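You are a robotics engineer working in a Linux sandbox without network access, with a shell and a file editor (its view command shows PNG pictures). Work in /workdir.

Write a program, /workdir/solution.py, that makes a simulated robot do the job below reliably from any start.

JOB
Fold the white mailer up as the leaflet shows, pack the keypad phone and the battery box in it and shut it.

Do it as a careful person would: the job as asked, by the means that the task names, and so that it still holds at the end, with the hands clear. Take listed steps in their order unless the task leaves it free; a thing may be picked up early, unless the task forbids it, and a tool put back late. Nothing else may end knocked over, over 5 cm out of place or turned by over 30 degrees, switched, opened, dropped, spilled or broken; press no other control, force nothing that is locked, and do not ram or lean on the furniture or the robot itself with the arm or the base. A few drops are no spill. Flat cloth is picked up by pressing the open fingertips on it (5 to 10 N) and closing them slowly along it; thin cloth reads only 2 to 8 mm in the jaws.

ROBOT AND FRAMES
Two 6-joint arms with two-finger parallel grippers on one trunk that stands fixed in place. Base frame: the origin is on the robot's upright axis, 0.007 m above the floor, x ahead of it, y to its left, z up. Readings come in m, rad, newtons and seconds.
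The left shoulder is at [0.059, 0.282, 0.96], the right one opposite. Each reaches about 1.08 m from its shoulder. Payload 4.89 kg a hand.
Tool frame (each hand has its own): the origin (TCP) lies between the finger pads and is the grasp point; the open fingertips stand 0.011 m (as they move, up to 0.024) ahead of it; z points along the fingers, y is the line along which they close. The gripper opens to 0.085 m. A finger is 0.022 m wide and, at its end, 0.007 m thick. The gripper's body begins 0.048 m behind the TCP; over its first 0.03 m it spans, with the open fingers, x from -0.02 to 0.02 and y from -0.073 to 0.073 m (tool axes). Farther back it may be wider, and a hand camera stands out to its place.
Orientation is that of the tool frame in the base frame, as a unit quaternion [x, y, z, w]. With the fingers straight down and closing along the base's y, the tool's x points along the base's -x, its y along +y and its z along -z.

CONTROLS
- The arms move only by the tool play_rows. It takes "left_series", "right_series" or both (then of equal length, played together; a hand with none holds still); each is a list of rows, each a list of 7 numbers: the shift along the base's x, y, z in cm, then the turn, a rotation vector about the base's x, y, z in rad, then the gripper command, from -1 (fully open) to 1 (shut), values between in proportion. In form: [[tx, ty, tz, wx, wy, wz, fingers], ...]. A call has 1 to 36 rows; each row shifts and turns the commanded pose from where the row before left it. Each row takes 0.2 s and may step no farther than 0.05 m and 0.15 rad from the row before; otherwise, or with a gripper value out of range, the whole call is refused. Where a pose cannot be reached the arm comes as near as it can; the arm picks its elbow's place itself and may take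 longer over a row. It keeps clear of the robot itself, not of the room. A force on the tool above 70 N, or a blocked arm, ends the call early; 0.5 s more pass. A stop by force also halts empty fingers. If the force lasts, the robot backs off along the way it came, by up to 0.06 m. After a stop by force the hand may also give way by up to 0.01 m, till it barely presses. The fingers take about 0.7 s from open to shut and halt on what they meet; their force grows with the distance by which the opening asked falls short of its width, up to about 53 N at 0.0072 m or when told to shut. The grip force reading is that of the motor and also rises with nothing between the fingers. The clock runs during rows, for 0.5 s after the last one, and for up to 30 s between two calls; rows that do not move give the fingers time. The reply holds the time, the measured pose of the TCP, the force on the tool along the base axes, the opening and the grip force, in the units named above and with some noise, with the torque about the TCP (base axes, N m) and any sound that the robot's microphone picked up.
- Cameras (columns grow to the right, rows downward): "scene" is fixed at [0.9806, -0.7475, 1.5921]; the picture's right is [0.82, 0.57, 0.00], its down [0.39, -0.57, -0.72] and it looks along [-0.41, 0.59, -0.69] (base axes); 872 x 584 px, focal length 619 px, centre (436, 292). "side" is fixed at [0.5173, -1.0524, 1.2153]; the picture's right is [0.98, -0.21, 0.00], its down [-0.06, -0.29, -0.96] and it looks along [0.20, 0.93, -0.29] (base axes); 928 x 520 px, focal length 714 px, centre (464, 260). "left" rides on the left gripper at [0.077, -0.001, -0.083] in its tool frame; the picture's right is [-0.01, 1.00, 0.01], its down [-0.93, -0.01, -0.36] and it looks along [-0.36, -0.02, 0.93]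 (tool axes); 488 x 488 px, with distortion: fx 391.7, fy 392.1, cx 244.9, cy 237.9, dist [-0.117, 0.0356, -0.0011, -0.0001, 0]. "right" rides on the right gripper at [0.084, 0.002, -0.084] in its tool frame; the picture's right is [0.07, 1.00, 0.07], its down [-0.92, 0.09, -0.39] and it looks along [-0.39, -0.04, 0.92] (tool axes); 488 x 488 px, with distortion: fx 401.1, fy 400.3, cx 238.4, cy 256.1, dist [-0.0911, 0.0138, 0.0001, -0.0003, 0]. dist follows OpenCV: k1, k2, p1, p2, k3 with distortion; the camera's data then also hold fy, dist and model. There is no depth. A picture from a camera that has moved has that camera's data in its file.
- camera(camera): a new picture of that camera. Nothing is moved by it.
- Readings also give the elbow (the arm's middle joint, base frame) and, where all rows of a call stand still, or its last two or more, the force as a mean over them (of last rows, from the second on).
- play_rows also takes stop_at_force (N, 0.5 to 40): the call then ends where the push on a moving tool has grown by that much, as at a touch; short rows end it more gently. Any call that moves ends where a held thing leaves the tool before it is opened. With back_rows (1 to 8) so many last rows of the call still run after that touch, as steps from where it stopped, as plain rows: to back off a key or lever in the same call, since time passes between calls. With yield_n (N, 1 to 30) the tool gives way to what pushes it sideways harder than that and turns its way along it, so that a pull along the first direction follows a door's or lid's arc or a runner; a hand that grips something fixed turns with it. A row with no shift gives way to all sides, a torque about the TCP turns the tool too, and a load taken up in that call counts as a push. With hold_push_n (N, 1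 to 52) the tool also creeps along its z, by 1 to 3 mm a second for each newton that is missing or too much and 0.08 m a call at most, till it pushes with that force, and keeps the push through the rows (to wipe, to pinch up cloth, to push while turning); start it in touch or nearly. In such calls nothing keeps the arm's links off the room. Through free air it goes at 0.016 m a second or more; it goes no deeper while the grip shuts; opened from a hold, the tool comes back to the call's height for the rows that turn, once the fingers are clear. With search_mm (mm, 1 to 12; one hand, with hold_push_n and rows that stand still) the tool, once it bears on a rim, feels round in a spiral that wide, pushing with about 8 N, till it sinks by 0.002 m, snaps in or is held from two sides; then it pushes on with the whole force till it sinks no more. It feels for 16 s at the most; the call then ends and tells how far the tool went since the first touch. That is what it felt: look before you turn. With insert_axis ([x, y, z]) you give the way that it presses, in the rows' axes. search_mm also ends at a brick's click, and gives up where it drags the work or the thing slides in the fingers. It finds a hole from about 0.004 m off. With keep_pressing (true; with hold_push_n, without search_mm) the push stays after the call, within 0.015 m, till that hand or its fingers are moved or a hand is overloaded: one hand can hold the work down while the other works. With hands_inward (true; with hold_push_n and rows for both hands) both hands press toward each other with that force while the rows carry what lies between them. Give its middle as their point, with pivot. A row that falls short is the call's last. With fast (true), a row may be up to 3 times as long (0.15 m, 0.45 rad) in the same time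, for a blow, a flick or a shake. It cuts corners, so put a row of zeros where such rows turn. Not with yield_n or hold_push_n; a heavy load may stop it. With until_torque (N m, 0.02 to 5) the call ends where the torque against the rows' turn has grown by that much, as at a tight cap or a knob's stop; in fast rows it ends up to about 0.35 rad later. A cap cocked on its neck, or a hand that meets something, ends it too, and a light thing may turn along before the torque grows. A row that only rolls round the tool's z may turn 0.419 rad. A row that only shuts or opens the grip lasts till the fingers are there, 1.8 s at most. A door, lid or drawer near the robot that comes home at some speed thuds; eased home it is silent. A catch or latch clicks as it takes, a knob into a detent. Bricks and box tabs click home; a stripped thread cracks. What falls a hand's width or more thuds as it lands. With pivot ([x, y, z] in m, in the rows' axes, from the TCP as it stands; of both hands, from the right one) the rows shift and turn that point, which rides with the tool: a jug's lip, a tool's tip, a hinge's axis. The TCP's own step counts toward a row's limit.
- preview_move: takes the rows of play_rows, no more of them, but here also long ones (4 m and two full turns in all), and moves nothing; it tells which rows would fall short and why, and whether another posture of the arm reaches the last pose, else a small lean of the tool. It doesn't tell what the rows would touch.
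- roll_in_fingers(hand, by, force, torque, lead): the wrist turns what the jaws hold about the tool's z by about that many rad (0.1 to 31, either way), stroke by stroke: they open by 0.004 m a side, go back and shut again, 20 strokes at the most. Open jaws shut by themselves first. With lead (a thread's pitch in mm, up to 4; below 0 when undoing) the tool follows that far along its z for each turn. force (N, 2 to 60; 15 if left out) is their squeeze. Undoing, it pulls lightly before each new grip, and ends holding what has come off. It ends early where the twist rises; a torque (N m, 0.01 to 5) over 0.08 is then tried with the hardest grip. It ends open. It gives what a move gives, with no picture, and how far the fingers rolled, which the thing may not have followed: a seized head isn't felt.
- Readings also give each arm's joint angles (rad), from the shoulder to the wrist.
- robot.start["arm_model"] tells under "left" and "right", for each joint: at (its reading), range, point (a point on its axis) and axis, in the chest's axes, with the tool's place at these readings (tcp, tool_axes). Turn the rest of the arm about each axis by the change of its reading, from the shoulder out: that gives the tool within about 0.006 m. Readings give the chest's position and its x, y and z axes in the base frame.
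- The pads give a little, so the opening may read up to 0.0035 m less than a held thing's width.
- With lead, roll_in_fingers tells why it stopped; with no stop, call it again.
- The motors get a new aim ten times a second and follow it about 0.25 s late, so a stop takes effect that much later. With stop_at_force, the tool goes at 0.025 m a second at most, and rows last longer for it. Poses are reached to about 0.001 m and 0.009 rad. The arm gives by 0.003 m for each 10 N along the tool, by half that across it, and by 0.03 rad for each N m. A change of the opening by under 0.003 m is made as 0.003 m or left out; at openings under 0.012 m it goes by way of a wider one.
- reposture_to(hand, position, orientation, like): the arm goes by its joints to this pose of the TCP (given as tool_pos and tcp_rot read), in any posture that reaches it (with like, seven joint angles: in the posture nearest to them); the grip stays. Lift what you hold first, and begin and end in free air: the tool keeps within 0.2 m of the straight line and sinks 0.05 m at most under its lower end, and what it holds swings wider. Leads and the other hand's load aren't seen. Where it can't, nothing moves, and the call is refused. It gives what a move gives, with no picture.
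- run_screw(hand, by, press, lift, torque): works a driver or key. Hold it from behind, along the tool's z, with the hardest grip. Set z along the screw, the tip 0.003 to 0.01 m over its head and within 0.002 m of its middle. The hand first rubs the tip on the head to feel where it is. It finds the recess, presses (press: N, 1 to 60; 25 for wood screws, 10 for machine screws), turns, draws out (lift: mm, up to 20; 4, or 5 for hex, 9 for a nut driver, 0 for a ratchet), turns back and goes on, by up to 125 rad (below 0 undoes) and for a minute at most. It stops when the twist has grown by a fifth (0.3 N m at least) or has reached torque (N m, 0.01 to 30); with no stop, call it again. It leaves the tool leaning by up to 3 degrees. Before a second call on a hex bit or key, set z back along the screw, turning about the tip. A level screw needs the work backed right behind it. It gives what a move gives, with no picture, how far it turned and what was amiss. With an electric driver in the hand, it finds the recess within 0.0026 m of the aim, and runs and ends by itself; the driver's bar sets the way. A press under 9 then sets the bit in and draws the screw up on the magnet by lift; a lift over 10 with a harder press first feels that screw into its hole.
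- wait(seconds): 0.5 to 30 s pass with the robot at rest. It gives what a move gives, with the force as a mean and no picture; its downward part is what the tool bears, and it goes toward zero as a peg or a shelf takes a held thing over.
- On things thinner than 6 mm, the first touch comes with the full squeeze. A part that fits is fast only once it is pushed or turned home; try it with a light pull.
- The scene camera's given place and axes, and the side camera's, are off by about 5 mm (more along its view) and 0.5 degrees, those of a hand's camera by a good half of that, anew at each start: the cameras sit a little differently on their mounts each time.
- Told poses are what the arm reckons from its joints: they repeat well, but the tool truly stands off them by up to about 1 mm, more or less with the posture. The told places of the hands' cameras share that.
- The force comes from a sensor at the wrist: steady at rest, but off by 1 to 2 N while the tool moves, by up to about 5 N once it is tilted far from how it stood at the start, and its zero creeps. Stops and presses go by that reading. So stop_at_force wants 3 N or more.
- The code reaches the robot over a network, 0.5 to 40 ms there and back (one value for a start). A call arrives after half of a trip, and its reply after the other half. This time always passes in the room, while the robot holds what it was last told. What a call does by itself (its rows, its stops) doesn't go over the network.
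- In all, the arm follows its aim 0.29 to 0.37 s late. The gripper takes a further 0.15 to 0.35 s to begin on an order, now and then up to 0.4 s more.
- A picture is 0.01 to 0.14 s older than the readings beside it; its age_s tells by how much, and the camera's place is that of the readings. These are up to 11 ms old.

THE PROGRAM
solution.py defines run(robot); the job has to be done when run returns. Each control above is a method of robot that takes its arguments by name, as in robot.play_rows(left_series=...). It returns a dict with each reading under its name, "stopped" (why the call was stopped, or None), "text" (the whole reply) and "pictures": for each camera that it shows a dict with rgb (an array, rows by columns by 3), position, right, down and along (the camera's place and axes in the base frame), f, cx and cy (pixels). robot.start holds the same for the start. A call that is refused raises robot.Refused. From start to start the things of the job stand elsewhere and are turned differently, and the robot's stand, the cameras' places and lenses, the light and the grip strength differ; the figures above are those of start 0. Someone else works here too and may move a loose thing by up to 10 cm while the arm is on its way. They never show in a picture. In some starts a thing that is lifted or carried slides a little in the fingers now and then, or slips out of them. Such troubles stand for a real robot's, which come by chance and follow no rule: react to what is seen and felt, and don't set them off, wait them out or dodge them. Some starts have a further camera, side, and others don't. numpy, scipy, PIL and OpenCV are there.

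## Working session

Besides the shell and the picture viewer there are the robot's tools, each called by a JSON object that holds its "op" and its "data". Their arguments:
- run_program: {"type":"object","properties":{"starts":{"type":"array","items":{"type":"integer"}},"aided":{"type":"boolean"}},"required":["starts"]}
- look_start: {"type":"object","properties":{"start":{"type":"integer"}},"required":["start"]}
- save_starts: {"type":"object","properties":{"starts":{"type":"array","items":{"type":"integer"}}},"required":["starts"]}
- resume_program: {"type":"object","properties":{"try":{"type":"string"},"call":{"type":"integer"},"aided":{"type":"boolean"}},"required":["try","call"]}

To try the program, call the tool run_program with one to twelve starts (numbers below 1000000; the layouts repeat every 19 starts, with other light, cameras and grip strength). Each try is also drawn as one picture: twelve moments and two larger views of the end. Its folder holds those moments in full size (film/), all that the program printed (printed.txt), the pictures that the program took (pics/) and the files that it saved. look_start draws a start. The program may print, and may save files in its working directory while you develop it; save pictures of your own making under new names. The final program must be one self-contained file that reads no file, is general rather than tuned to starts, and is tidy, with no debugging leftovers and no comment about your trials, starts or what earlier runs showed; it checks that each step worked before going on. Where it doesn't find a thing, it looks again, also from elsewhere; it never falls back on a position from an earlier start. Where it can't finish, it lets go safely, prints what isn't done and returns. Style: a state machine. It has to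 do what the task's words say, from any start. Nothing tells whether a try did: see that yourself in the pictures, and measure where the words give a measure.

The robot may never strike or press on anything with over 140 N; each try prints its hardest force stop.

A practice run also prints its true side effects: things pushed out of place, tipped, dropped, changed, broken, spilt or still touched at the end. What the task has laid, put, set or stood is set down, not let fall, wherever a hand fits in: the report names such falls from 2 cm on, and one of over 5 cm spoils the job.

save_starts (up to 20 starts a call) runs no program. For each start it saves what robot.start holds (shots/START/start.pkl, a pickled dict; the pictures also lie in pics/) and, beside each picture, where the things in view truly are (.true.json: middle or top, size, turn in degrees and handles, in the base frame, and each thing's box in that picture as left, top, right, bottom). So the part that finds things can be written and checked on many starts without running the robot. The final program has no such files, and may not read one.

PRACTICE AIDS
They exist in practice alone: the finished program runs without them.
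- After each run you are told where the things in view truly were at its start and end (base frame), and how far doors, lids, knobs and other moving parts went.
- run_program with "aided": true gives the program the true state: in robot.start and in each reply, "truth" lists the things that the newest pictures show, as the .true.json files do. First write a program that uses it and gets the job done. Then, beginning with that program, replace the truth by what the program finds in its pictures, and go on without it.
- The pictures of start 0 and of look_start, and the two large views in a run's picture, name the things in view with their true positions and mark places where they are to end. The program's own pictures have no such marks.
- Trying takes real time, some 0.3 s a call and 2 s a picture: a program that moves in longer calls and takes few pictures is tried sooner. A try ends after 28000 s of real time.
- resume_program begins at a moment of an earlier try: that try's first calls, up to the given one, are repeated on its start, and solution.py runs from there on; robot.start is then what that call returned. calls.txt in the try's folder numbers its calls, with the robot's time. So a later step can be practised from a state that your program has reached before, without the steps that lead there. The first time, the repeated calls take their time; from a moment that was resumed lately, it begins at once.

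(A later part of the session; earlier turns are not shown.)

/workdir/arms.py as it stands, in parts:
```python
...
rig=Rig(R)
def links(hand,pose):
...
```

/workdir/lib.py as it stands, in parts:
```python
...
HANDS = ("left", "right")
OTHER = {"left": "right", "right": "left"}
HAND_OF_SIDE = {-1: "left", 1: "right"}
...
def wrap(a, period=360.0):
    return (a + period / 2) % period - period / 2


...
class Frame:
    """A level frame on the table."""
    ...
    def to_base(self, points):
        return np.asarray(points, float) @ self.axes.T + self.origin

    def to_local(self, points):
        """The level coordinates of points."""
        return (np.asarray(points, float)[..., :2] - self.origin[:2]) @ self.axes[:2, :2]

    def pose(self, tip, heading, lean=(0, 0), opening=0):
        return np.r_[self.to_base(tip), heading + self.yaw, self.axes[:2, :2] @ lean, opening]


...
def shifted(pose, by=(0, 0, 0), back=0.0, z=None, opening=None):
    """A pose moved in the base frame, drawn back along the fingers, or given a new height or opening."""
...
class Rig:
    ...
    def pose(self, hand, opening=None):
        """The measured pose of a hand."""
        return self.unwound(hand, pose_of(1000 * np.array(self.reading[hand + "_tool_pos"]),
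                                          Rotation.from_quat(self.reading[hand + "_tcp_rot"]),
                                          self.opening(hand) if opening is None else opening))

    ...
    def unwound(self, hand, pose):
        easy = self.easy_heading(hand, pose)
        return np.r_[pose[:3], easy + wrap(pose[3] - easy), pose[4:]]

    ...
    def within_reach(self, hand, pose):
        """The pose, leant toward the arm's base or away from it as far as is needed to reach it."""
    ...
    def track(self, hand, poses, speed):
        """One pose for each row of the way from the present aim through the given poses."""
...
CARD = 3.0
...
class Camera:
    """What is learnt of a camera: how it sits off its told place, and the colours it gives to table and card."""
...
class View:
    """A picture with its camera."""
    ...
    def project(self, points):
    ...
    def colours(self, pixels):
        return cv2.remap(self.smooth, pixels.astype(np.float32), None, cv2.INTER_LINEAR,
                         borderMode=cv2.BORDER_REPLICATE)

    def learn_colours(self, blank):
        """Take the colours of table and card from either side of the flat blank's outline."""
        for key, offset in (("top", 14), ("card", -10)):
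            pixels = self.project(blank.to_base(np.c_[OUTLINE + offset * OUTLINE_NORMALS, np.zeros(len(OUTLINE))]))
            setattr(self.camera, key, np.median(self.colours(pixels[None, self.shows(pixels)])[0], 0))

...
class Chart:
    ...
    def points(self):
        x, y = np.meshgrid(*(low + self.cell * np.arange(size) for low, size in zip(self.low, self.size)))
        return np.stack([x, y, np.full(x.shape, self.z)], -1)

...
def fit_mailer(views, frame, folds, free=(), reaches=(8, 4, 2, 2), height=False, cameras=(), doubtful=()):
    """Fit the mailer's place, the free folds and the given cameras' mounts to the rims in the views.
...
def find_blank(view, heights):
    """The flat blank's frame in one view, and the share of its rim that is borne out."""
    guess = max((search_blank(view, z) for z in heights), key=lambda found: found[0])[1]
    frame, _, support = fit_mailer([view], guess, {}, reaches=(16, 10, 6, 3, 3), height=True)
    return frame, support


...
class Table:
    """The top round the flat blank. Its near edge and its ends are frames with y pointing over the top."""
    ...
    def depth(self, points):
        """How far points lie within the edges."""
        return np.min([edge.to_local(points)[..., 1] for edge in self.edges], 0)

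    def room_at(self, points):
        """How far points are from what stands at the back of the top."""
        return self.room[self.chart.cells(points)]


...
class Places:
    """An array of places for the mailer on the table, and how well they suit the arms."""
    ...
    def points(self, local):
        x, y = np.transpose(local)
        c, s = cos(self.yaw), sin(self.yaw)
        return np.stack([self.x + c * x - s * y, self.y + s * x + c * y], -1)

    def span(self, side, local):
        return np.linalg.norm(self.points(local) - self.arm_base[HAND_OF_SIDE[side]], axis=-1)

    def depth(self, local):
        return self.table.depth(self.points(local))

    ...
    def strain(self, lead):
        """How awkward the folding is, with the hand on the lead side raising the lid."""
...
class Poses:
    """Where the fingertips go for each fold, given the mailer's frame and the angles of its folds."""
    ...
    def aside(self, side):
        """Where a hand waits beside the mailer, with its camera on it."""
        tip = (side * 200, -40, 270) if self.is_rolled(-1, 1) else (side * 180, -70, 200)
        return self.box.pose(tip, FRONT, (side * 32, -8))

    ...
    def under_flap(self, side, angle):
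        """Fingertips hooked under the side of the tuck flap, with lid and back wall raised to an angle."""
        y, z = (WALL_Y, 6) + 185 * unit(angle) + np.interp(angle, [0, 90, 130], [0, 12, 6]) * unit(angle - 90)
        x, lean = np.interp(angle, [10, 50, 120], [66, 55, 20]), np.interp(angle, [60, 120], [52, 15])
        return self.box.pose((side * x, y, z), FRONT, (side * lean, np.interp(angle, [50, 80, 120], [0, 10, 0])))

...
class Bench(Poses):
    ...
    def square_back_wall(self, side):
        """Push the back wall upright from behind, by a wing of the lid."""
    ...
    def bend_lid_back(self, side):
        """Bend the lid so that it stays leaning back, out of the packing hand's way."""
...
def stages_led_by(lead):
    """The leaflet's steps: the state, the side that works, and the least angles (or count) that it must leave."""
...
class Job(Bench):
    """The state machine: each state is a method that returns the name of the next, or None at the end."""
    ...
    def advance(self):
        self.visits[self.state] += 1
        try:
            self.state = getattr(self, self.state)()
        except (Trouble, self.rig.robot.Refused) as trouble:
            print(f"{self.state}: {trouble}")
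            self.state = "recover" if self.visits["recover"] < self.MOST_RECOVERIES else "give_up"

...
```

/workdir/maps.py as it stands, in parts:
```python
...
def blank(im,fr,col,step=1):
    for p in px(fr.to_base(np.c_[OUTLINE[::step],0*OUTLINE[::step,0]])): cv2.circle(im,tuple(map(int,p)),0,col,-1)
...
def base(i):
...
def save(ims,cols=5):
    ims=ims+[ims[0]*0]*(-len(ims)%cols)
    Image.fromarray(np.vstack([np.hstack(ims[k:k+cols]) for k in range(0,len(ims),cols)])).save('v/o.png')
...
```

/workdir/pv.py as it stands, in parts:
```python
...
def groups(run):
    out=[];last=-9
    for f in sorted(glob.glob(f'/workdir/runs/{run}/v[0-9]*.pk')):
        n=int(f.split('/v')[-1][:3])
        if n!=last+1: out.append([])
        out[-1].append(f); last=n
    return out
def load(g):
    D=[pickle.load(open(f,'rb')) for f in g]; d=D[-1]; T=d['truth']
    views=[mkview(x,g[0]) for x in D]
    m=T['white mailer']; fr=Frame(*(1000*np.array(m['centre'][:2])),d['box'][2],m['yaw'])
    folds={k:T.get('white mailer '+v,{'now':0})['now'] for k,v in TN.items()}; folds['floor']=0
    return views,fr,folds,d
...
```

```bash
cd /workdir; ls runs/082_start128/film; ls runs/082_start128/pics | grep png | tail -22 | tr '\n' ' '; tail -45 runs/082_start128/calls.txt | tr '\n' ';'; ls -d runs/*start14 runs/*start33 runs/*start109 runs/*start52 2>/dev/null
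```

```text
00_0s.png
01_17s.png
02_48s.png
03_71s.png
04_103s.png
05_127s.png
06_160s.png
07_189s.png
08_230s.png
09_272s.png
10_327s.png
11_390s.png
111_left.png 112_right.png 113_scene.png 114_side.png 127_left.png 128_right.png 129_scene.png 130_side.png 144_right.png 145_scene.png 146_side.png 154_right.png 155_scene.png 156_side.png 173_left.png 174_right.png 175_scene.png 176_side.png 198_left.png 199_right.png 200_scene.png 201_side.png 135 289.2 s play_rows;136 290.2 s play_rows;137 291.5 s play_rows;138 293.5 s play_rows;139 298.1 s play_rows;140 299.1 s play_rows;141 300.9 s play_rows;142 303.6 s play_rows;143 308.3 s play_rows;144 308.3 s camera;145 308.3 s camera;146 308.3 s camera;147 308.3 s camera;148 324.3 s play_rows;149 326.7 s play_rows;150 327.6 s play_rows;151 329.0 s play_rows;152 332.7 s play_rows;153 333.7 s play_rows;154 334.9 s play_rows;155 337.0 s play_rows;156 341.6 s play_rows;157 342.6 s play_rows;158 343.6 s play_rows;159 345.4 s play_rows;160 346.4 s play_rows;161 347.4 s play_rows;162 349.2 s play_rows;163 350.2 s play_rows;164 352.0 s play_rows;165 353.8 s play_rows;166 358.2 s play_rows;167 358.3 s camera;168 358.3 s camera;169 358.3 s camera;170 358.3 s camera;171 375.0 s play_rows;172 377.5 s play_rows;173 378.3 s play_rows;174 379.7 s play_rows;175 383.4 s play_rows;176 384.2 s play_rows;177 385.5 s play_rows;178 387.5 s play_rows;179 390.2 s play_rows;runs/047_start14
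runs/053_start14
runs/070_start109
```

View /workdir/runs/082_start128/film.png

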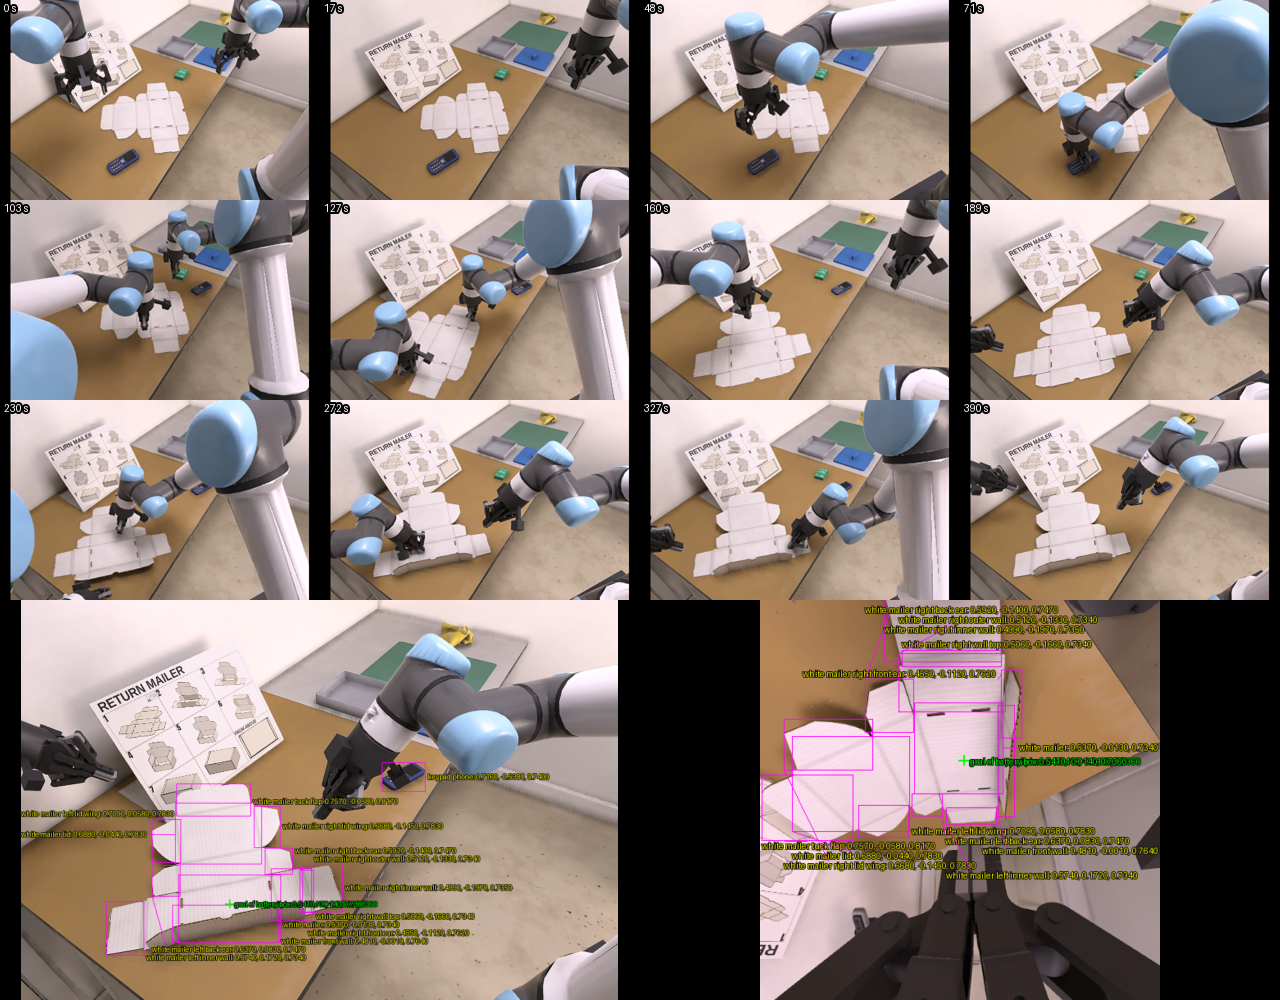

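View /workdir/runs/082_start128/pics/201_side.png

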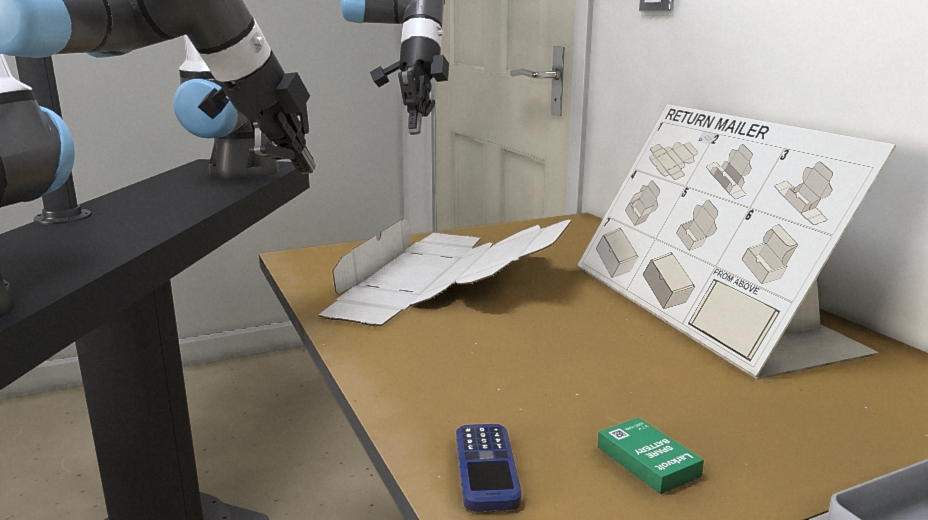

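```bash
cd /workdir && sed -n '/^class Table/,$p' src/d_table.py; cat src/e_plan.py
```

```text
class Table:
    """The top round the flat blank. Its near edge and its ends are frames with y pointing over the top."""

    def __init__(self, views, blank):
        self.chart = chart = Chart(*WORK_AREA, blank.origin[2], 3)
        local = blank.to_local(chart.points).reshape(-1, 2)
        card = np.any([panel.covers(local) for panel in PANELS.values()], 0).reshape(chart.points.shape[:2])
        card = ndimage.binary_dilation(card, iterations=4)
        layers = []
        for view in views:
            colours, seen = chart.draw(view)
            logs = cv2.GaussianBlur(np.log(colours + 8), (0, 0), 0.8)
            layers.append((logs, seen & ~card, seen & view.camera.is_bare(colours)))
        middle = blank.to_base((0, WALL_Y, 0))
        edge = self.best_border(layers, middle, np.arange(-80, 80, 0.5), np.arange(20, 400, 3.0), 450)[1]
        ends = [self.best_border(layers, edge.to_base((0, 200, 0)), edge.yaw + turn + np.arange(-1, 1.1, 0.5),
                                 np.arange(100, 750, 3.0), 200) for turn in (0, 180)]
        self.edges = [edge] + [end for clarity, end in ends if clarity > 0.25]
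        bare = ndimage.binary_closing(np.any([top for _, _, top in layers], 0) | card, iterations=3)
        depth = self.depth(chart.points)
        self.room = chart.cell * ndimage.distance_transform_edt(
            ndimage.binary_fill_holes((bare | (depth < 15)) & (depth > -280)))

    def best_border(self, layers, point, normals, depths, half_length):
        """The straight line, at one of the depths short of the point, along which the top most clearly ends."""
        best = -1.0, None
        for normal in normals:
            feet = point[:2] - depths[:, None] * unit(normal)
            line = feet[:, None] + np.arange(-half_length, half_length, 6)[:, None] * unit(normal - 90)
            near, far, farther = (self.chart.cells(line + by * unit(normal)) for by in (-4, 4, 10))
            total, count = 0, 0
            for logs, seen, top in layers:
                step = np.linalg.norm(logs[far] - logs[near], axis=-1)
                total = total + step / (step + 0.4) * (seen[near] & seen[far] & top[farther])
                count = count + seen[near]
            score = total.sum(1) / (count.sum(1) + half_length / 6)
            if score.max() > best[0]:
                best = score.max(), Frame(*feet[score.argmax()], point[2], normal - 90)
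        return best

    def depth(self, points):
        """How far points lie within the edges."""
        return np.min([edge.to_local(points)[..., 1] for edge in self.edges], 0)

    def room_at(self, points):
        """How far points are from what stands at the back of the top."""
        return self.room[self.chart.cells(points)]


class Item:
    """A thing to pack: its frame stands on the table under its middle, with x along its length."""

    HEIGHT = 17.0

    def __init__(self, frame, length, width):
        self.frame, self.length, self.width = frame, length, width

    def distance(self, points):
        """How far points lie outside its footprint."""
        beyond = np.abs(self.frame.to_local(points)) - (self.length / 2, self.width / 2)
        return np.linalg.norm(np.maximum(beyond, 0), axis=-1)


ITEM_LENGTHS = {"phone": (88, 140), "battery box": (66, 110)}
ITEM_WIDTHS = (32, 72)


def has_colour_of(name, colours):
    red, green, blue = np.moveaxis(colours + 8, -1, 0)
    if name == "phone":
        return (blue > 1.2 * red) & (blue > 1.1 * green) & (red < 110)
    return (green > 1.3 * red) & (green > 1.1 * blue)


def find_item(view, name, z, table):
    """The named thing lying on the table at height z, or None."""
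    chart = Chart(*WORK_AREA, z + Item.HEIGHT / 2, 1.5)
    colours, seen = chart.draw(view)
    coloured = has_colour_of(name, colours) & seen
    if name == "phone":
        dark = colours[..., 0] < 0.4 * np.percentile(view.rgb[..., 0], 75)
        coloured = ndimage.binary_dilation(ndimage.binary_opening(coloured), iterations=8, mask=coloured | dark & seen)
    coloured = cv2.morphologyEx(np.uint8(coloured), cv2.MORPH_CLOSE, np.ones((7, 7)))
    best = 0.75, None
    for contour in cv2.findContours(coloured, cv2.RETR_EXTERNAL, cv2.CHAIN_APPROX_SIMPLE)[0]:
        centre, cells, angle = rect = cv2.minAreaRect(contour)
        frame = Frame(*(chart.low + chart.cell * np.array(centre)), z, angle + 90 * (cells[1] > cells[0]))
        slant = np.abs(frame.to_local(view.eye)) / (view.eye[2] - z)
        length, width = chart.cell * (np.sort(cells)[::-1] + 1) - 0.8 * Item.HEIGHT * slant
        corners = np.c_[chart.low + chart.cell * cv2.boxPoints(rect), [chart.z] * 4]
        sized = ITEM_LENGTHS[name][0] < length < ITEM_LENGTHS[name][1] and ITEM_WIDTHS[0] < width < ITEM_WIDTHS[1]
        on_table = min(table.depth(frame.origin), table.room_at(frame.origin)) > 0
        if sized and on_table and view.shows(view.project(corners), 4).all():
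            squareness = cv2.contourArea(cv2.convexHull(contour)) / np.prod(cells)
            if squareness > best[0]:
                best = squareness, Item(frame, length, width)
    return best[1]


def seen_on(view, name, frame, xs, ys, z):
    """Where the named thing shows on a level grid in a frame."""
    pixels = view.project(frame.to_base(np.stack(np.meshgrid(xs, ys, z), -1)[:, :, 0]))
    return has_colour_of(name, view.colours(pixels)) & view.shows(pixels)


def reach_of(view, name, frame):
    """How far the named thing reaches along the x of a frame on which it lies."""
    widths = [seen_on(view, name, frame, np.arange(110), np.arange(-28, 29), z).sum(0) for z in (1, Item.HEIGHT - 1)]
    return min(max(np.flatnonzero(width > 12), default=0) for width in widths)


def lies_inside(view, name, box):
    """Whether the named thing shows through the opening of the folded box."""
    return seen_on(view, name, box, np.arange(-78, 79), np.arange(-46, 47), RIM_Z).sum() > 400


# ---------------------------------------------------------------- where to work
# Two shut fingertips in opposite inner corners cage the flat blank, so that it follows the hands.
# Where only one hand reaches it, that hand drags it by its middle.

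CAGE_CORNER = np.array([145.0, 66.5])
CAGES = [np.array(signs) for signs in ((1, 1), (1, -1), (-1, 1), (-1, -1))]
BLANK_MIDDLE = 0.0, 60.0
UPRIGHT_REACH = 340.0, 890.0
TRUNK_FRONT = 160.0
ELBOW_ROOM = np.vstack([OUTLINE[::5], [(side * x, y) for side in (-1, 1) for x, y in (
    (20, -170), (60, -170), (170, -115), (215, -115), (215, -80), (170, 90), (210, 90))]])


def covered(room, frames):
    """Points all over the table's area that a room round the mailer covers at these frames."""
    return np.vstack([frame.origin[:2] + share * room @ frame.axes[:2, :2].T
                      for frame in frames for share in (0.25, 0.5, 0.75, 1)])


def distance_to_segment(points, a, b):
    run = b - a
    share = np.clip(((points - a) * run).sum(-1) / (run * run).sum(-1), 0, 1)
    return np.linalg.norm(points - a - share[..., None] * run, axis=-1)


def shortfall(values, least):
    """The squares by which values fall short of a bound, summed over the last axis."""
    return (np.maximum(least - values, 0) ** 2).sum(-1)


class Places:
    """An array of places for the mailer on the table, and how well they suit the arms."""

    def __init__(self, x, y, yaw, table, arm_base):
        self.x, self.y, self.yaw = (np.asarray(values)[..., None] for values in (x, y, yaw))
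        self.table, self.arm_base = table, arm_base

    def points(self, local):
        x, y = np.transpose(local)
        c, s = cos(self.yaw), sin(self.yaw)
        return np.stack([self.x + c * x - s * y, self.y + s * x + c * y], -1)

    def span(self, side, local):
        return np.linalg.norm(self.points(local) - self.arm_base[HAND_OF_SIDE[side]], axis=-1)

    def depth(self, local):
        return self.table.depth(self.points(local))

    def crowding(self, local, distance):
        """How much too near the points come to a thing, given the function for the distance from it."""
        return shortfall(distance(self.points(local)).min(-1, keepdims=True), 25)

    def strain(self, lead):
        """How awkward the folding is, with the hand on the lead side raising the lid."""
        askew = np.abs(wrap(self.yaw[..., 0] - FRONT))
        pressed = [(x, y) for x in (-SIDE_X, SIDE_X) for y in (-WALL_Y, WALL_Y)] + [(lead * 26, -125), (-lead * 135, -12)]
        strain = (askew / 4) ** 2 + (askew / 9) ** 6 + shortfall(self.depth(pressed), 42) / 3
        strain += shortfall(-self.span(lead, [(lead * 250, 236)]), -850) / 20
        strain += self.crowding([(lead * x, 250) for x in (150, 200, 250, 300)], self.table.room_at) / 4
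        for side in (-1, 1):
            far_wrists, near_wrists = [(side * 75, 177)], [(side * 205, -254), (side * 80, -300)]
            strain += shortfall(-self.span(side, far_wrists), -825) / 20 + shortfall(self.span(side, near_wrists), 335) / 12
            strain += shortfall(self.points([(side * 60, -320)])[..., 0], TRUNK_FRONT + 30)
        return strain

    def can_cage(self, cage):
        tips = {side: self.points([side * cage * CAGE_CORNER])[..., 0, :] for side in (-1, 1)}
        able = tips[-1][..., 1] > tips[1][..., 1] - 100
        for side, hand in HAND_OF_SIDE.items():
            span = np.linalg.norm(tips[side] - self.arm_base[hand], axis=-1)
            able &= (span > UPRIGHT_REACH[0]) & (span < UPRIGHT_REACH[1]) & (self.table.depth(tips[side]) > 22)
            able &= distance_to_segment(tips[-side], self.arm_base[hand], tips[side]) > 210
        return able

    def can_drag(self):
        return np.minimum(*(self.span(side, [BLANK_MIDDLE]) for side in (-1, 1)))[..., 0] < UPRIGHT_REACH[1] + 60


def plan_slide(blank, table, items, movable, arm_base):
    """The cheapest way to a good working place: the movable things to be cleared off it, and its legs.

    A leg is a cage, given by the signs of the right hand's corner (None for a drag), and a list of frames.
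    """
    axes = [start + step * np.arange(min(0, (low - start) // step), max(0, (high - start) // step) + 1)
            for start, step, low, high in ((blank.origin[0], 20, 380, 860), (blank.origin[1], 20, -400, 400),
                                           (blank.yaw, 7.5, blank.yaw, blank.yaw + 355))]
    grid = np.meshgrid(*axes, indexing="ij")
    places = Places(*grid, table, arm_base)
    grips = [*CAGES, None]
    node = np.arange((len(grips) + 1) * grid[0].size).reshape(-1, *grid[0].shape)
    free = node[-1]
    first = free[tuple(np.abs(axis - start).argmin() for axis, start in zip(axes, (*blank.origin[:2], blank.yaw)))]

    links = []
    for layer, cage in zip(node, grips):
        able = (places.can_drag() if cage is None else places.can_cage(cage))
        links.append((layer[able], free[able], np.zeros(able.sum())))
        for axis in range(2 if cage is None else 3):
            both = able & np.roll(able, 1, axis) & ((axis == 2) | (np.indices(able.shape)[axis] > 0))
            links.append((layer[both], np.roll(layer, 1, axis)[both], np.full(both.sum(), 8 if cage is None else 1)))
    tails, heads, lengths = map(np.concatenate, zip(*links))

    things = {None: table.room_at, **{name: item.distance for name, item in items.items()}}
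    passing = {name: places.crowding(OUTLINE[::5], distance) / 4 for name, distance in things.items()}
    staying = {name: places.crowding(ELBOW_ROOM, distance) for name, distance in things.items()}
    passing[None] += 1 + shortfall(places.depth([BLANK_MIDDLE]), 80) / 100
    staying[None] = 6 * staying[None] + np.minimum(places.strain(-1), places.strain(1))
    plans = []
    for cleared in itertools.chain(*(itertools.combinations(movable, count) for count in range(len(movable) + 1))):
        toll, stay = (sum(costs[name] for name in costs if name not in cleared).ravel() for costs in (passing, staying))
        tolls = lengths * (toll[tails % free.size] + toll[heads % free.size]) / 2 + 25 * (lengths == 0)
        graph = sparse.csr_matrix((tolls, (tails, heads)), shape=(node.size, node.size))
        cost, before = sparse.csgraph.dijkstra(graph, False, first, return_predecessors=True)
        total = cost[free.ravel()] + stay + 100 * len(cleared)
        plans.append((total.min(), cleared, free.flat[total.argmin()], before))
    _, cleared, at, before = min(plans, key=lambda plan: plan[0])

    path = []
    while at >= 0:
        layer, *cell = np.unravel_index(at, node.shape)
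        x, y, yaw = (axis[k] for axis, k in zip(axes, cell))
        path.insert(0, (layer, Frame(x, y, blank.origin[2], yaw)))
        at = before[at]
    return cleared, [(grips[layer], [frame for _, frame in steps])
                     for layer, steps in itertools.groupby(path, lambda step: step[0]) if layer < len(grips)]


def free_spot(item, others, taken, table, arm_base, side):
    """The nearest place for a thing that a side's hand carries: in easy reach, and well clear of all else."""
    steps = np.arange(-900, 901, 18)
    dx, dy, turn = (axis.ravel() for axis in np.meshgrid(steps, steps, (-70, -35, 0, 35, 70)))
    x, y, z = item.frame.origin
    places = Places(x + dx, y + dy, item.frame.yaw + turn, table, arm_base)
    rim = places.points([(a * item.length / 2, b * item.width / 2) for a in (-1, 0, 1) for b in (-1, 1)])
    way = (x, y) + np.linspace(0, 1, 8)[:, None] * np.c_[dx, dy][:, None]
    crowding = (shortfall(cKDTree(taken).query(rim)[0], 40) + sum(shortfall(other.distance(rim), 45) for other in others)
                + shortfall(table.room_at(rim), 70) + shortfall(table.room_at(rim), 170) / 40
                + shortfall(table.room_at(way), 90) + shortfall(table.depth(rim), 35))
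    span, other_span = (places.span(arm, [(0, 0)]) for arm in (side, -side))
    near, far = UPRIGHT_REACH[0], UPRIGHT_REACH[1] - 20
    farthest = max(far, np.hypot(*((x, y) - arm_base[HAND_OF_SIDE[side]])))
    strain = shortfall(span, near) + shortfall(-span, -farthest) + shortfall(-np.minimum(span, other_span), -far)
    best = np.argmin(4 * (crowding + strain) + np.hypot(dx, dy) + np.abs(turn))
    return Frame(x + dx[best], y + dy[best], z, item.frame.yaw + turn[best])
```

```bash
cd /workdir; sed -n 1,45p arms.py | cut -c1-220; echo ----; head -c 1500 maps.py; echo; grep -l "light switch" shots/*/pics/*.true.json | cut -d/ -f2 | sort -nu | tr '\n' ' '; cat shots/*/pics/*.true.json | grep -o '"name": "[^"]*"' | grep -v mailer | sort | uniq -c; ls *.pkl
```

```text
"""offline two-arm model: record the sequence's poses in the mailer frame, judge working places"""
from lib import *
import pickle,sys
np.set_printoptions(suppress=True,precision=1,linewidth=250)
S=pickle.load(open('lay.pkl','rb'))[0]['start']
class R:
    start=S; Refused=Trouble
rig=Rig(R)
def links(hand,pose):
    tcp,rot=tool_of(pose); up=rot.apply([0,0,-1]); W=tcp+242*up
    out=np.r_[unit(rig.easy_heading(hand,W)-180),0]; lat=np.cross([0,0,1],out)*(1 if hand=='left' else -1)
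    a5=np.cross(lat,up); a5*=np.sign(a5@out)/np.linalg.norm(a5)
    P4=W-100*a5; P3=P4+127*lat; B=np.r_[rig.arm_base[hand],rig.shoulder_height]
    d=np.array([(P3-B)@out,P3[2]-B[2]]); D=min(np.hypot(*d),816.9)
    a=bearing(d)+np.degrees(np.arccos(np.clip((425**2+D*D-392**2)/(850*D),-1,1))); E=B+425*(cos(a)*out+sin(a)*np.array([0,0,1]))
    cam=tcp+rot.apply([80,0,-100])
    return [('upper',B-138*lat,E-138*lat,58),('elbow',E-170*lat,E,58),('fore',E-7*lat,P3,42),('w1',P3+20*lat,P4,42),('w2',P4-20*a5,W,42),('tool',W+20*up,tcp+70*up,42),('cam',cam,cam,25),('fing',tcp+70*up,tcp-10*up,14)]
def seg(a,b,c,d):
    P=np.linspace(a,b,14); r=d-c; t=np.clip((P-c)@r/(r@r+1e-9),0,1); return np.linalg.norm(P-c-t[:,None]*r,axis=1).min()
def record():
    import lib
    rec=[]; job=Job(R); job.box=Frame(0,0,0,0); g=job.rig
    g.within_reach=lambda h,p:p.copy(); g.pose=lambda h,o=None:g.aim[h].copy(); g.force=lambda h:np.ones(3)*2; g.wait=lambda s:0; g.opening=lambda h:6
    def mv(ways,**k):
        for i in range(max(map(len,ways.values()))):
            for h,w in ways.items(): g.aim[h]=w[min(i,len(w)-1)]
            rec.append((job.state,dict(g.aim)))
        g.clicks=2; return True
    g.move_hands=mv; job.observe=lambda *a:0; job.feel_top=lambda h,p:0; job.nearer_side=lambda p:1; lib.print=lambda *a:0
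    g.aim={h:job.aside(s) for s,h in HAND_OF_SIDE.items()}
    job.pack=lambda:'check'; job.packed={1,2}; job.stages=stages_led_by(1); job.state='lift_front'
    while job.state: job.advance()
    return rec
def mirror(rec): return [(s,{OTHER[h]:np.r_[-p[0],p[1:3],180-p[3],-p[4],p[5:]] for h,p in a.items()}) for s,a in rec]
def thin(rec):
    out=[]
    for s,a in rec:
        k=np.concatenate([tool_of(a[h])[0]+tool_of(a[h])[1].apply([40,0,-242]) for h in HANDS])
        if all(np.abs(k-o[2]).max()>25 for o in out): out.append((s,a,k))
    return [o[:2] for o in out]
def judge(rec,fr):
    lean=(0,''); gap=(999,''); own=(999,''); twist=(0,'')
    for s,a in rec:
        Ls={}
        for h,p in a.items():
----
from lib import *
import pickle,sys
from PIL import Image
import __main__
L=pickle.load(open('lay.pkl','rb'))
class R:
    def __init__(s,st): s.start=st
LOW=np.array([0,-950.]); CELL=4.5; N=(280,370)
def px(P):
    P=np.asarray(P)[...,:2]; c=(P-LOW)/CELL
    return np.int32(np.round(np.stack([N[1]-c[...,1],N[0]-c[...,0]],-1)))
def blank(im,fr,col,step=1):
    for p in px(fr.to_base(np.c_[OUTLINE[::step],0*OUTLINE[::step,0]])): cv2.circle(im,tuple(map(int,p)),0,col,-1)
def item(im,it,col):
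    cv2.fillPoly(im,[px(it.frame.to_base([(a*it.length/2,b*it.width/2,0) for a,b in((1,1),(1,-1),(-1,-1),(-1,1))]))],col)
def base(i):
    l=L[i]; tb=l['table']
    r,c=np.mgrid[:N[0],:N[1]]; P=np.stack([LOW[0]+(N[0]-r)*CELL,LOW[1]+(N[1]-c)*CELL,0*r],-1)
    im=np.zeros((*N,3),np.uint8)+40
    im[(tb.room_at(P)>0)&(tb.depth(P)>0)]=(150,120,80); im[tb.depth(P)<=0]=(90,90,90)
    im[(P[...,0]<160)&(abs(P[...,1])<520)]=0
    blank(im,l['box'],(255,255,255)); item(im,l['items']['phone'],(0,0,255)); item(im,l['items']['battery box'],(0,200,0))
    rig=Rig(R(l['start']))
    for h in HANDS:
        for rad in(330,880): cv2.circle(im,tuple(map(int,px(rig.arm_base[h]))),int(rad/CELL),(120,120,160),1)
    cv2.putText(im,str(i),(3,20),0,0.7,(255,255,0),2); im[-1]=255; im[:,-1]=255
    return im,rig
def save(ims,cols=5):
    ims=ims+[ims[0]*0]*(-len(ims)%cols)
    Image.fromarray(np.vstack([np.hstack(ims[k:k+cols]) for k in range(0,len(ims),cols)])).save('v/o.png')
if __name__=='__main__':
    save([b
0 3 4 20 28 29 35     156 "name": "battery box"
      4 "name": "case lid"
    156 "name": "keypad phone"
     28 "name": "leaflet"
     28 "name": "light switch rocker"
lay.pkl
```

```bash
cd /workdir && cat > t_wall.py <<'EOF'
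from arms import *
import glob,json
L=pickle.load(open('lay.pkl','rb'))
SW={4:(703,748),8:(917,347),10:(802,690),11:(887,601),13:(829,374),15:(946,427),17:(856,362),18:(851,603),0:(899,570),1:(910,353)}
LF={}
for f in glob.glob('shots/*/pics/*.true.json'):
    j=json.load(open(f)); j=j if isinstance(j,list) else j.get('things',list(j.values())[0])
    for t in j:
        k=int(f.split('/')[1])%19
        if t['name'].startswith('light'): SW[k]=1000*np.array(t['centre'][:2])
        if t['name']=='leaflet': LF[k]=1000*np.array(t['centre'][:2])
END={17:(581,-49,-98),18:(621,115,-98),0:(621,85,-96),1:(625,-93,-92),2:(641,32,-98),3:(511,-63,-68),4:(648,154,-106),5:(594,-151,-79),6:(538,-10,-102),7:(633,5,-91),8:(580,-31,-101),9:(615,60,-95),10:(655,130,-102),11:(662,66,-93),12:(622,-20,-86),13:(599,-91,-99),14:(537,-13,-102),15:(602,-22,-98),16:(632,218,-109)}
if __name__=='__main__':
  for i in range(19):
    tb=L[i]['table']; e=tb.edges[0]; z=e.origin[2]
    fr=Frame(*END[i][:2],z,END[i][2]); P=Poses(fr); lead=min((-1,1),key=Places(*END[i],tb,rig.arm_base).strain)
    p=rig.within_reach(HAND_OF_SIDE[lead],shifted(P.under_flap(lead,10),fr.axes@(lead*110,0,0)))
    deep=max((e.to_local(q)[1]+r,n,e.to_local(q)[0].round()) for n,a,b,r in links(HAND_OF_SIDE[lead],p) for q in(a,b))
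    print(i,'yaw',e.yaw,'ends',[round(e.to_local(x.origin)[0]) for x in tb.edges[1:]],'switch',e.to_local(SW[i]).round() if i in SW else '','leaf',e.to_local(LF[i]).round() if i in LF else '','box',e.to_local(fr.origin).round(),round(wrap(fr.yaw-e.yaw)),'lead',lead,round(deep[0]),*deep[1:])
EOF
python3 t_wall.py
```

```text
0 yaw -47.0 ends [-430, 490] switch [-258.  689.] leaf  box [-93. 155.] -49 lead 1 183 fing 208.0
1 yaw -51.5 ends [-424, 496] switch [-250.  684.] leaf [ 27. 566.] box [-78. 184.] -40 lead 1 256 fing 218.0
2 yaw -57.5 ends [-526, 394] switch  leaf [-147.  550.] box [-133.  164.] -40 lead 1 236 fing 163.0
3 yaw -81.5 ends [439] switch [-299.  685.] leaf  box [-363.  256.] 14 lead -1 469 tool -662.0
4 yaw -31.0 ends [511] switch [-233.  692.] leaf [ 99. 551.] box [ 26. 155.] -75 lead 1 50 fing 302.0
5 yaw -80.0 ends [370] switch  leaf  box [-409.  214.] 1 lead -1 488 tool -663.0
6 yaw -98.5 ends [-403, 517] switch  leaf  box [ 32. 177.] -4 lead -1 479 tool -354.0
7 yaw -58.5 ends [-403, 520] switch  leaf  box [-108.  171.] -32 lead 1 284 fing 177.0
8 yaw -55.5 ends [-505, 415] switch [-331.  687.] leaf  box [-210.  195.] -46 lead 1 242 fing 90.0
9 yaw -46.5 ends [-448, 469] switch [-284.  683.] leaf [ 71. 540.] box [-12. 157.] -48 lead 1 188 fing 289.0
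10 yaw -38.5 ends [-391, 532] switch [-219.  685.] leaf  box [ 15. 155.] -64 lead 1 107 fing 310.0
11 yaw -45.5 ends [487] switch [-254.  689.] leaf [-27. 547.] box [-30. 153.] -48 lead 1 189 fing 271.0
12 yaw -52.5 ends [340] switch  leaf  box [-200.  176.] -34 lead 1 284 fing 87.0
13 yaw -53.0 ends [-538, 379] switch [-361.  686.] leaf [-171.  564.] box [-128.  222.] -46 lead 1 266 fing 172.0
14 yaw -57.5 ends [-457, 463] switch  leaf  box [-252.  217.] -44 lead 1 269 fing 48.0
15 yaw -60.0 ends [-415, 511] switch [-243.  689.] leaf  box [-27. 166.] -38 lead 1 251 fing 266.0
16 yaw -33.5 ends [] switch [-256.  685.] leaf  box [-20. 160.] -76 lead 1 52 fing 255.0
17 yaw -50.0 ends [-565, 358] switch [-389.  680.] leaf  box [-251.  206.] -48 lead 1 239 fing 50.0
18 yaw -47.5 ends [-481, 436] switch [-313.  685.] leaf  box [-108.  186.] -50 lead 1 206 fing 193.0
```

```bash
cd /workdir && cat > t_wall2.py <<'EOF'
from t_wall import *
tb=L[14]['table']; e=tb.edges[0]; fr=Frame(537,-13,734,-102); P=Poses(fr)
pl=Places(537,-13,-102,tb,rig.arm_base); print('strain',pl.strain(-1),pl.strain(1))
p=shifted(P.under_flap(-1,10),fr.axes@(-110,0,0)); a=P.aside(-1)
rig.aim['left']=rig.unwound('left',a); tr=rig.track('left',[p,P.under_flap(-1,10)],140)
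for k,q in enumerate(tr):
    if k%3==0 or 12<k<17: print(k,q[:3].round(),' '.join(f"{n}:{max(e.to_local(x)[1] for x in(a,b))+r:.0f}@{e.to_local(b)[0]:.0f},z{b[2]:.0f}" for n,a,b,r in links('left',q) if n in('elbow','fore','w1','w2','tool')))
import cv2
ims=[cv2.imread(f'runs/082_start128/pics/{n}.png') for n in('201_side','176_side')]
cv2.imwrite('v/o.png',np.hstack([cv2.resize(i[0:260,330:700],None,fx=1.6,fy=1.6) for i in ims]))
EOF
python3 t_wall2.py; cat runs/082_start128/pics/201_side.json | tr -d ' \n' | head -c 600
```

```text
strain 107.7663371292933 43.766337129293305
0 [506. 178. 934.] elbow:115@-868,z1385 fore:380@-713,z1160 w1:389@-601,z1160 w2:409@-554,z1157 tool:414@-473,z1013
3 [575. 162. 896.] elbow:206@-818,z1369 fore:451@-670,z1117 w1:460@-558,z1117 w2:477@-510,z1108 tool:484@-425,z971
6 [644. 146. 859.] elbow:284@-774,z1333 fore:520@-625,z1072 w1:530@-515,z1072 w2:545@-466,z1058 tool:553@-377,z929
9 [713. 131. 821.] elbow:349@-734,z1280 fore:589@-580,z1027 w1:599@-470,z1027 w2:611@-422,z1006 tool:621@-329,z886
12 [782. 115. 783.] elbow:403@-700,z1210 fore:658@-534,z980 w1:668@-425,z980 w2:677@-376,z953 tool:687@-280,z843
13 [805. 110. 771.] elbow:418@-689,z1182 fore:680@-519,z964 w1:690@-409,z964 w2:698@-361,z935 tool:709@-264,z829
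14 [799.  83. 771.] elbow:412@-679,z1182 fore:665@-500,z960 w1:676@-393,z960 w2:679@-341,z935 tool:690@-245,z829
15 [793.  56. 771.] elbow:405@-668,z1181 fore:651@-482,z956 w1:662@-377,z956 w2:660@-322,z935 tool:671@-225,z829
16 [788.  29. 771.] elbow:399@-657,z1179 fore:636@-463,z952 w1:648@-360,z952 w2:640@-302,z935 tool:651@-205,z829
{"position":[0.7735,-1.0993,1.1284],"right":[0.991,0.1335,0.0],"down":[0.0427,-0.317,-0.9475],"along":[-0.1265,0.939,-0.3198],"f":714.3,"cx":464.0,"cy":260.0,"age_s":0.104}
```

```bash
cd /workdir; cat > t_tab.py <<'EOF'
from arms import *
import glob,json,os
from PIL import Image
def survey(run,shoulder=960):
    fs=sorted(glob.glob(f'runs/{run}/pics/*.png'),key=lambda p:int(os.path.basename(p).split('_')[0])); fs=[f for f in fs if '000_' not in f]
    cams={}; V=[]
    for f in fs[:8]:
        c=f[:-4].split('_')[-1]; V.append((c,View(cams.setdefault(c,Camera()),{**json.load(open(f[:-3]+'json')),'rgb':np.array(Image.open(f).convert('RGB'))})))
    n=[c in HANDS for c,_ in V].index(True); V=[v for _,v in V]
    box,s=max((find_blank(v,shoulder-np.arange(120,340,50)) for v in V[:n]),key=lambda f:f[1]); views=V[n:2*n+2]
    if s<=0.5: box,s=max((find_blank(v,shoulder-np.arange(120,340,50)) for v in views),key=lambda f:f[1])
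    box,_,s=fit_mailer(views,box,{},reaches=(25,16,8,4,2),height=True,cameras=cams.values())
    for v in views: v.learn_colours(box)
    views=V[2*n+2:2*n+4]+views
    return views,box
if __name__=='__main__':
    views,box=survey(sys.argv[1]); tb=Table(views,box); e=tb.edges[0]
    print(box.origin,box.yaw,e.origin,e.yaw,[e.to_local(x.origin) for x in tb.edges[1:]])
    pl=Places(537,-13,-102,tb,rig.arm_base)
    for lead in(-1,1): print(lead,pl.strain(lead),tb.room_at(pl.points([(lead*x,250) for x in(150,200,250,300)])),pl.depth([(lead*26,-125),(-lead*135,-12)]),pl.span(lead,[(lead*250,236)]))
    import maps; maps.L[14]['table']=tb; im,_=maps.base(14); maps.blank(im,Frame(537,-13,734,-102),(255,0,0)); maps.save([cv2.resize(im,None,fx=2,fy=2)],1)
EOF
python3 t_tab.py 082_start128
```

```text
[ 655.5 -272.5  734.8] 341.07631544553374 [ 491.7 -336.9  734.8] -57.5 [array([-454.,  196.]), array([463., 204.])]
-1 43.766337129293305 [ 30.   66.6 102.   93.9] [ 98.5 109.1] [796.1]
1 43.766337129293305 [177.1 208.4 239.3 272.8] [104.9 101.3] [665.6]
```

View /workdir/v/o.png

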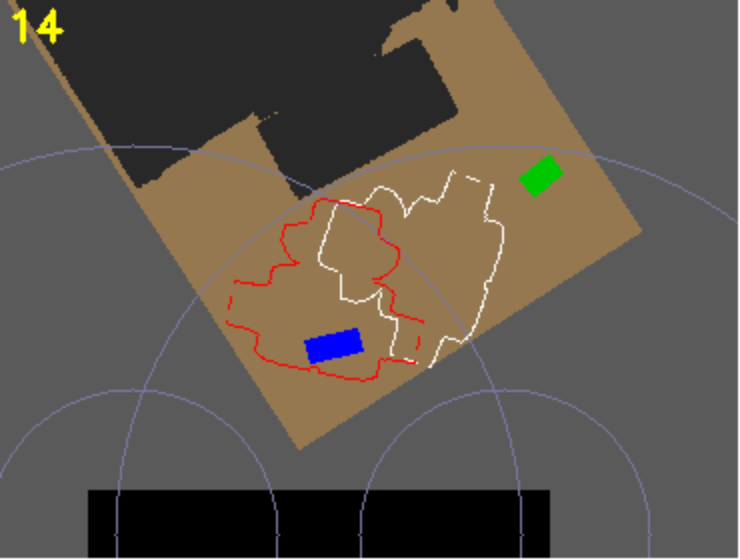

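```bash
cd /workdir; cat > t_clear.py <<'EOF'
from t_wall import *
import re,lib
LEAF={17:(928,74,-50),18:(982,232,-57),2:(959,251,-56),3:(868,-318,-85),4:(915,456,-33),5:(981,-400,-74),8:(938,76,-49),9:(950,263,-50),10:(956,425,-38),11:(945,340,-43),13:(847,149,-48),15:(961,157,-57),16:(869,527,-33),1:(990,63,-54)}
for f in sorted(glob.glob('runs/0[5-7]*/log.txt')):
    m=re.search(r'LEAF\((-?\d+),(-?\d+) (-?\d+)\)',open(f).read())
    if m: LEAF.setdefault(int(f.split('start')[1].split('/')[0])%19,tuple(map(int,m.groups())))
def record2():
    rec=[]; job=Job(R); job.box=Frame(0,0,0,0); g=job.rig
    g.within_reach=lambda h,p:p.copy(); g.pose=lambda h,o=None:g.aim[h].copy(); g.force=lambda h:np.ones(3)*2; g.wait=lambda s:0; g.opening=lambda h:3.3*CARD
    def mv(ways,**k):
        f=sys._getframe(1)
        while f.f_code.co_name in('move','move_hands','go','go_both','both','press_on'): f=f.f_back
        for i in range(max(map(len,ways.values()))):
            for h,w in ways.items(): g.aim[h]=w[min(i,len(w)-1)]; rec.append((job.state+'/'+f.f_code.co_name,h,g.aim[h]))
        g.clicks=2; return True
    g.move_hands=mv; job.observe=lambda *a:0; job.feel_top=lambda h,p:0; lib.print=lambda *a:0
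    g.aim={h:job.aside(s) for s,h in HAND_OF_SIDE.items()}
    job.pack=lambda:'check'; job.packed={1,2}; job.stages=stages_led_by(1); job.state='lift_front'
    while job.state: job.advance()
    job.state='extra'; job.folds['lid']=0; job.square_back_wall(-1); job.bend_lid_back(1)
    return {1:rec,-1:[(s,OTHER[h],np.r_[-p[0],p[1:3],180-p[3],-p[4],p[5:]]) for s,h,p in rec]}
REC=record2()
def clear(i,place,lead):
    tb=L[i]['table']; e=tb.edges[0]; z=e.origin[2]; fr=Frame(*place[:2],z,place[2]); wall=(999,''); leaf={}
    tree=cKDTree(Frame(*LEAF[i][:2],z,LEAF[i][2]).to_base([(x,-96+193*u,265*u) for x in range(-210,211,10) for u in np.linspace(0,1,33)])) if i in LEAF else None
    for s,h,p in REC[lead]:
        q=rig.within_reach(h,fr.pose(p[:3],p[3],p[4:6],p[6]))
        for n,a,b,r in links(h,q)[1:]:
            wall=min(wall,(round(690-max(e.to_local(a)[1],e.to_local(b)[1])-r),f'{s}:{h[0]}:{n}'))
            if tree: leaf[s]=min(leaf.get(s,(999,)),(round(tree.query(np.linspace(a,b,8))[0].min()-r),f'{s}:{h[0]}:{n}'))
    return wall,sorted(leaf.values())
if __name__=='__main__':
    for i in range(19):
        pl=Places(*END[i],L[i]['table'],rig.arm_base); st={l:round(float(pl.strain(l))) for l in(-1,1)}; lead=min(st,key=st.get)
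        w,lf=clear(i,END[i],lead); w2,lf2=clear(i,END[i],-lead)
        print(i,list(st.values()),'wall',*w,'| leaf',*[x for y in lf[:2] for x in y],'| other lead',w2[0],lf2[0][0] if lf2 else '')
EOF
python3 t_clear.py
```

```text
0 [166, 10] wall 108 fold_wing/fold_wing:l:tool | leaf 100 fold_ears/fold_ears:l:tool 116 fold_wing/fold_wing:l:tool | other lead 35 -8
1 [247, 90] wall 79 fold_wing/fold_wing:l:w1 | leaf 78 fold_ears/fold_ears:l:tool 95 fold_wing/fold_wing:l:tool | other lead 20 -29
2 [184, 13] wall 116 fold_wing/fold_wing:l:tool | leaf 70 fold_ears/fold_ears:l:tool 84 fold_wing/fold_wing:l:tool | other lead 44 -37
3 [906, 906] wall 129 fold_wing/fold_wing:r:tool | leaf 84 fold_ears/fold_ears:r:tool 96 fold_wing/fold_wing:r:tool | other lead 69 -34
4 [500, 130] wall 63 fold_wing/fold_wing:l:w1 | leaf 40 fold_ears/fold_ears:l:tool 42 fold_back/bear_down:l:cam | other lead 21 -32
5 [369, 369] wall 200 fold_back/fold_back:l:tool | leaf 118 raise_back/bear_down:r:tool 118 raise_back/let_go:r:tool | other lead 190 1
6 [38, 38] wall 211 fold_back/fold_back:l:tool | leaf 59 fold_back/fold_back:l:fing 172 raise_back/bear_down:r:tool | other lead 244 57
7 [156, 0] wall 132 fold_wing/fold_wing:l:tool | leaf 133 fold_ears/fold_ears:l:tool 137 fold_wing/fold_wing:l:tool | other lead 62 7
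8 [169, 12] wall 71 fold_wing/fold_wing:l:w1 | leaf 23 fold_ears/fold_ears:l:tool 35 fold_wing/fold_wing:l:tool | other lead 1 -22
9 [158, 2] wall 102 fold_wing/fold_wing:l:w1 | leaf 66 fold_ears/fold_ears:l:tool 80 fold_wing/fold_wing:l:tool | other lead 33 -39
10 [394, 123] wall 75 fold_wing/fold_wing:l:w1 | leaf 63 fold_ears/fold_ears:l:tool 72 fold_back/bear_down:l:cam | other lead 21 -27
11 [279, 120] wall 107 fold_wing/fold_wing:l:w1 | leaf 64 fold_ears/fold_ears:l:tool 78 fold_wing/fold_wing:l:tool | other lead 39 -38
12 [157, 1] wall 124 fold_wing/fold_wing:l:tool | leaf 122 fold_ears/fold_ears:l:tool 124 fold_wing/fold_wing:l:tool | other lead 54 -6
13 [315, 147] wall 27 fold_wing/fold_wing:l:w1 | leaf 24 fold_ears/fold_ears:l:tool 39 fold_wing/fold_wing:l:tool | other lead -32 -37
14 [108, 44] wall 53 fold_wing/fold_wing:l:tool | leaf | other lead -19 
15 [161, 5] wall 120 fold_wing/fold_wing:l:tool | leaf 82 fold_ears/fold_ears:l:tool 97 fold_wing/fold_wing:l:tool | other lead 48 -29
16 [563, 282] wall 74 fold_wing/fold_wing:l:w1 | leaf 30 fold_back/bear_down:l:cam 30 fold_back/let_go:l:cam | other lead 34 -24
17 [193, 37] wall 40 fold_wing/fold_wing:l:w1 | leaf 29 fold_ears/fold_ears:l:tool 43 fold_wing/fold_wing:l:tool | other lead -19 -21
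18 [186, 29] wall 74 fold_wing/fold_wing:l:tool | leaf 56 fold_ears/fold_ears:l:tool 73 fold_wing/fold_wing:l:tool | other lead 2 -37
```

```bash
cd /workdir && cat > t_lf.py <<'EOF'
from arms import *
import glob,json,os
run,x,y,z,yaw=sys.argv[1],*map(float,sys.argv[2:6])
lf=Frame(x,y,z,yaw); G=lf.to_base(np.array([[(a,-96+193*u,265*u) for a in range(-190,191,2)] for u in np.linspace(0.95,0.3,110)]))
for cam in('scene','side'):
    ref=None; out=[]
    for f in sorted(glob.glob(f'runs/{run}/pics/*_{cam}.png')):
        v=View(Camera(),{**json.load(open(f[:-3]+'json')),'rgb':cv2.imread(f)[...,::-1]}); im=v.colours(v.project(G))[...,1]
        im=im-cv2.GaussianBlur(im,(0,0),4)
        if ref is None: ref=im
        (dx,dy),q=cv2.phaseCorrelate(ref,im); out.append(f"{os.path.basename(f)[:3]}:{2*dx:.0f},{2*dy:.0f}"+'?'*(q<0.25))
    print(cam,' '.join(out).replace('-0','0'))
EOF
python3 t_lf.py 082_start130 869 527 751 -33; ls runs/082_start130/film | tr '\n' ' '
```

```text
scene 000:0,0 001:0,0 012:0,0 026:0,0 038:0,0 063:0,0 069:0,0 087:0,0 104:0,0 115:0,0 135:0,0 157:2,-2 178:2,-2 218:2,-2 251:2,-2 293:3,-2 304:2,-2 349:2,-2 360:2,-2 374:2,-2 388:2,-2 404:2,-2 426:2,-2 434:2,-2
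side 000:0,0 002:0,0 013:0,0 027:0,0 039:0,0 064:0,0 070:0,0 088:0,0 105:0,0 116:0,0 136:0,0 158:2,-1 179:2,-1 219:2,-1 252:2,-1 294:2,-1 305:2,-1 350:2,-1 361:2,-1 375:2,-1 389:2,-1 405:2,-1 427:2,-1 435:2,-1
00_0s.png 01_43s.png 02_79s.png 03_122s.png 04_180s.png 05_240s.png 06_352s.png 07_437s.png 08_527s.png 09_621s.png 10_698s.png 11_787s.png 
```

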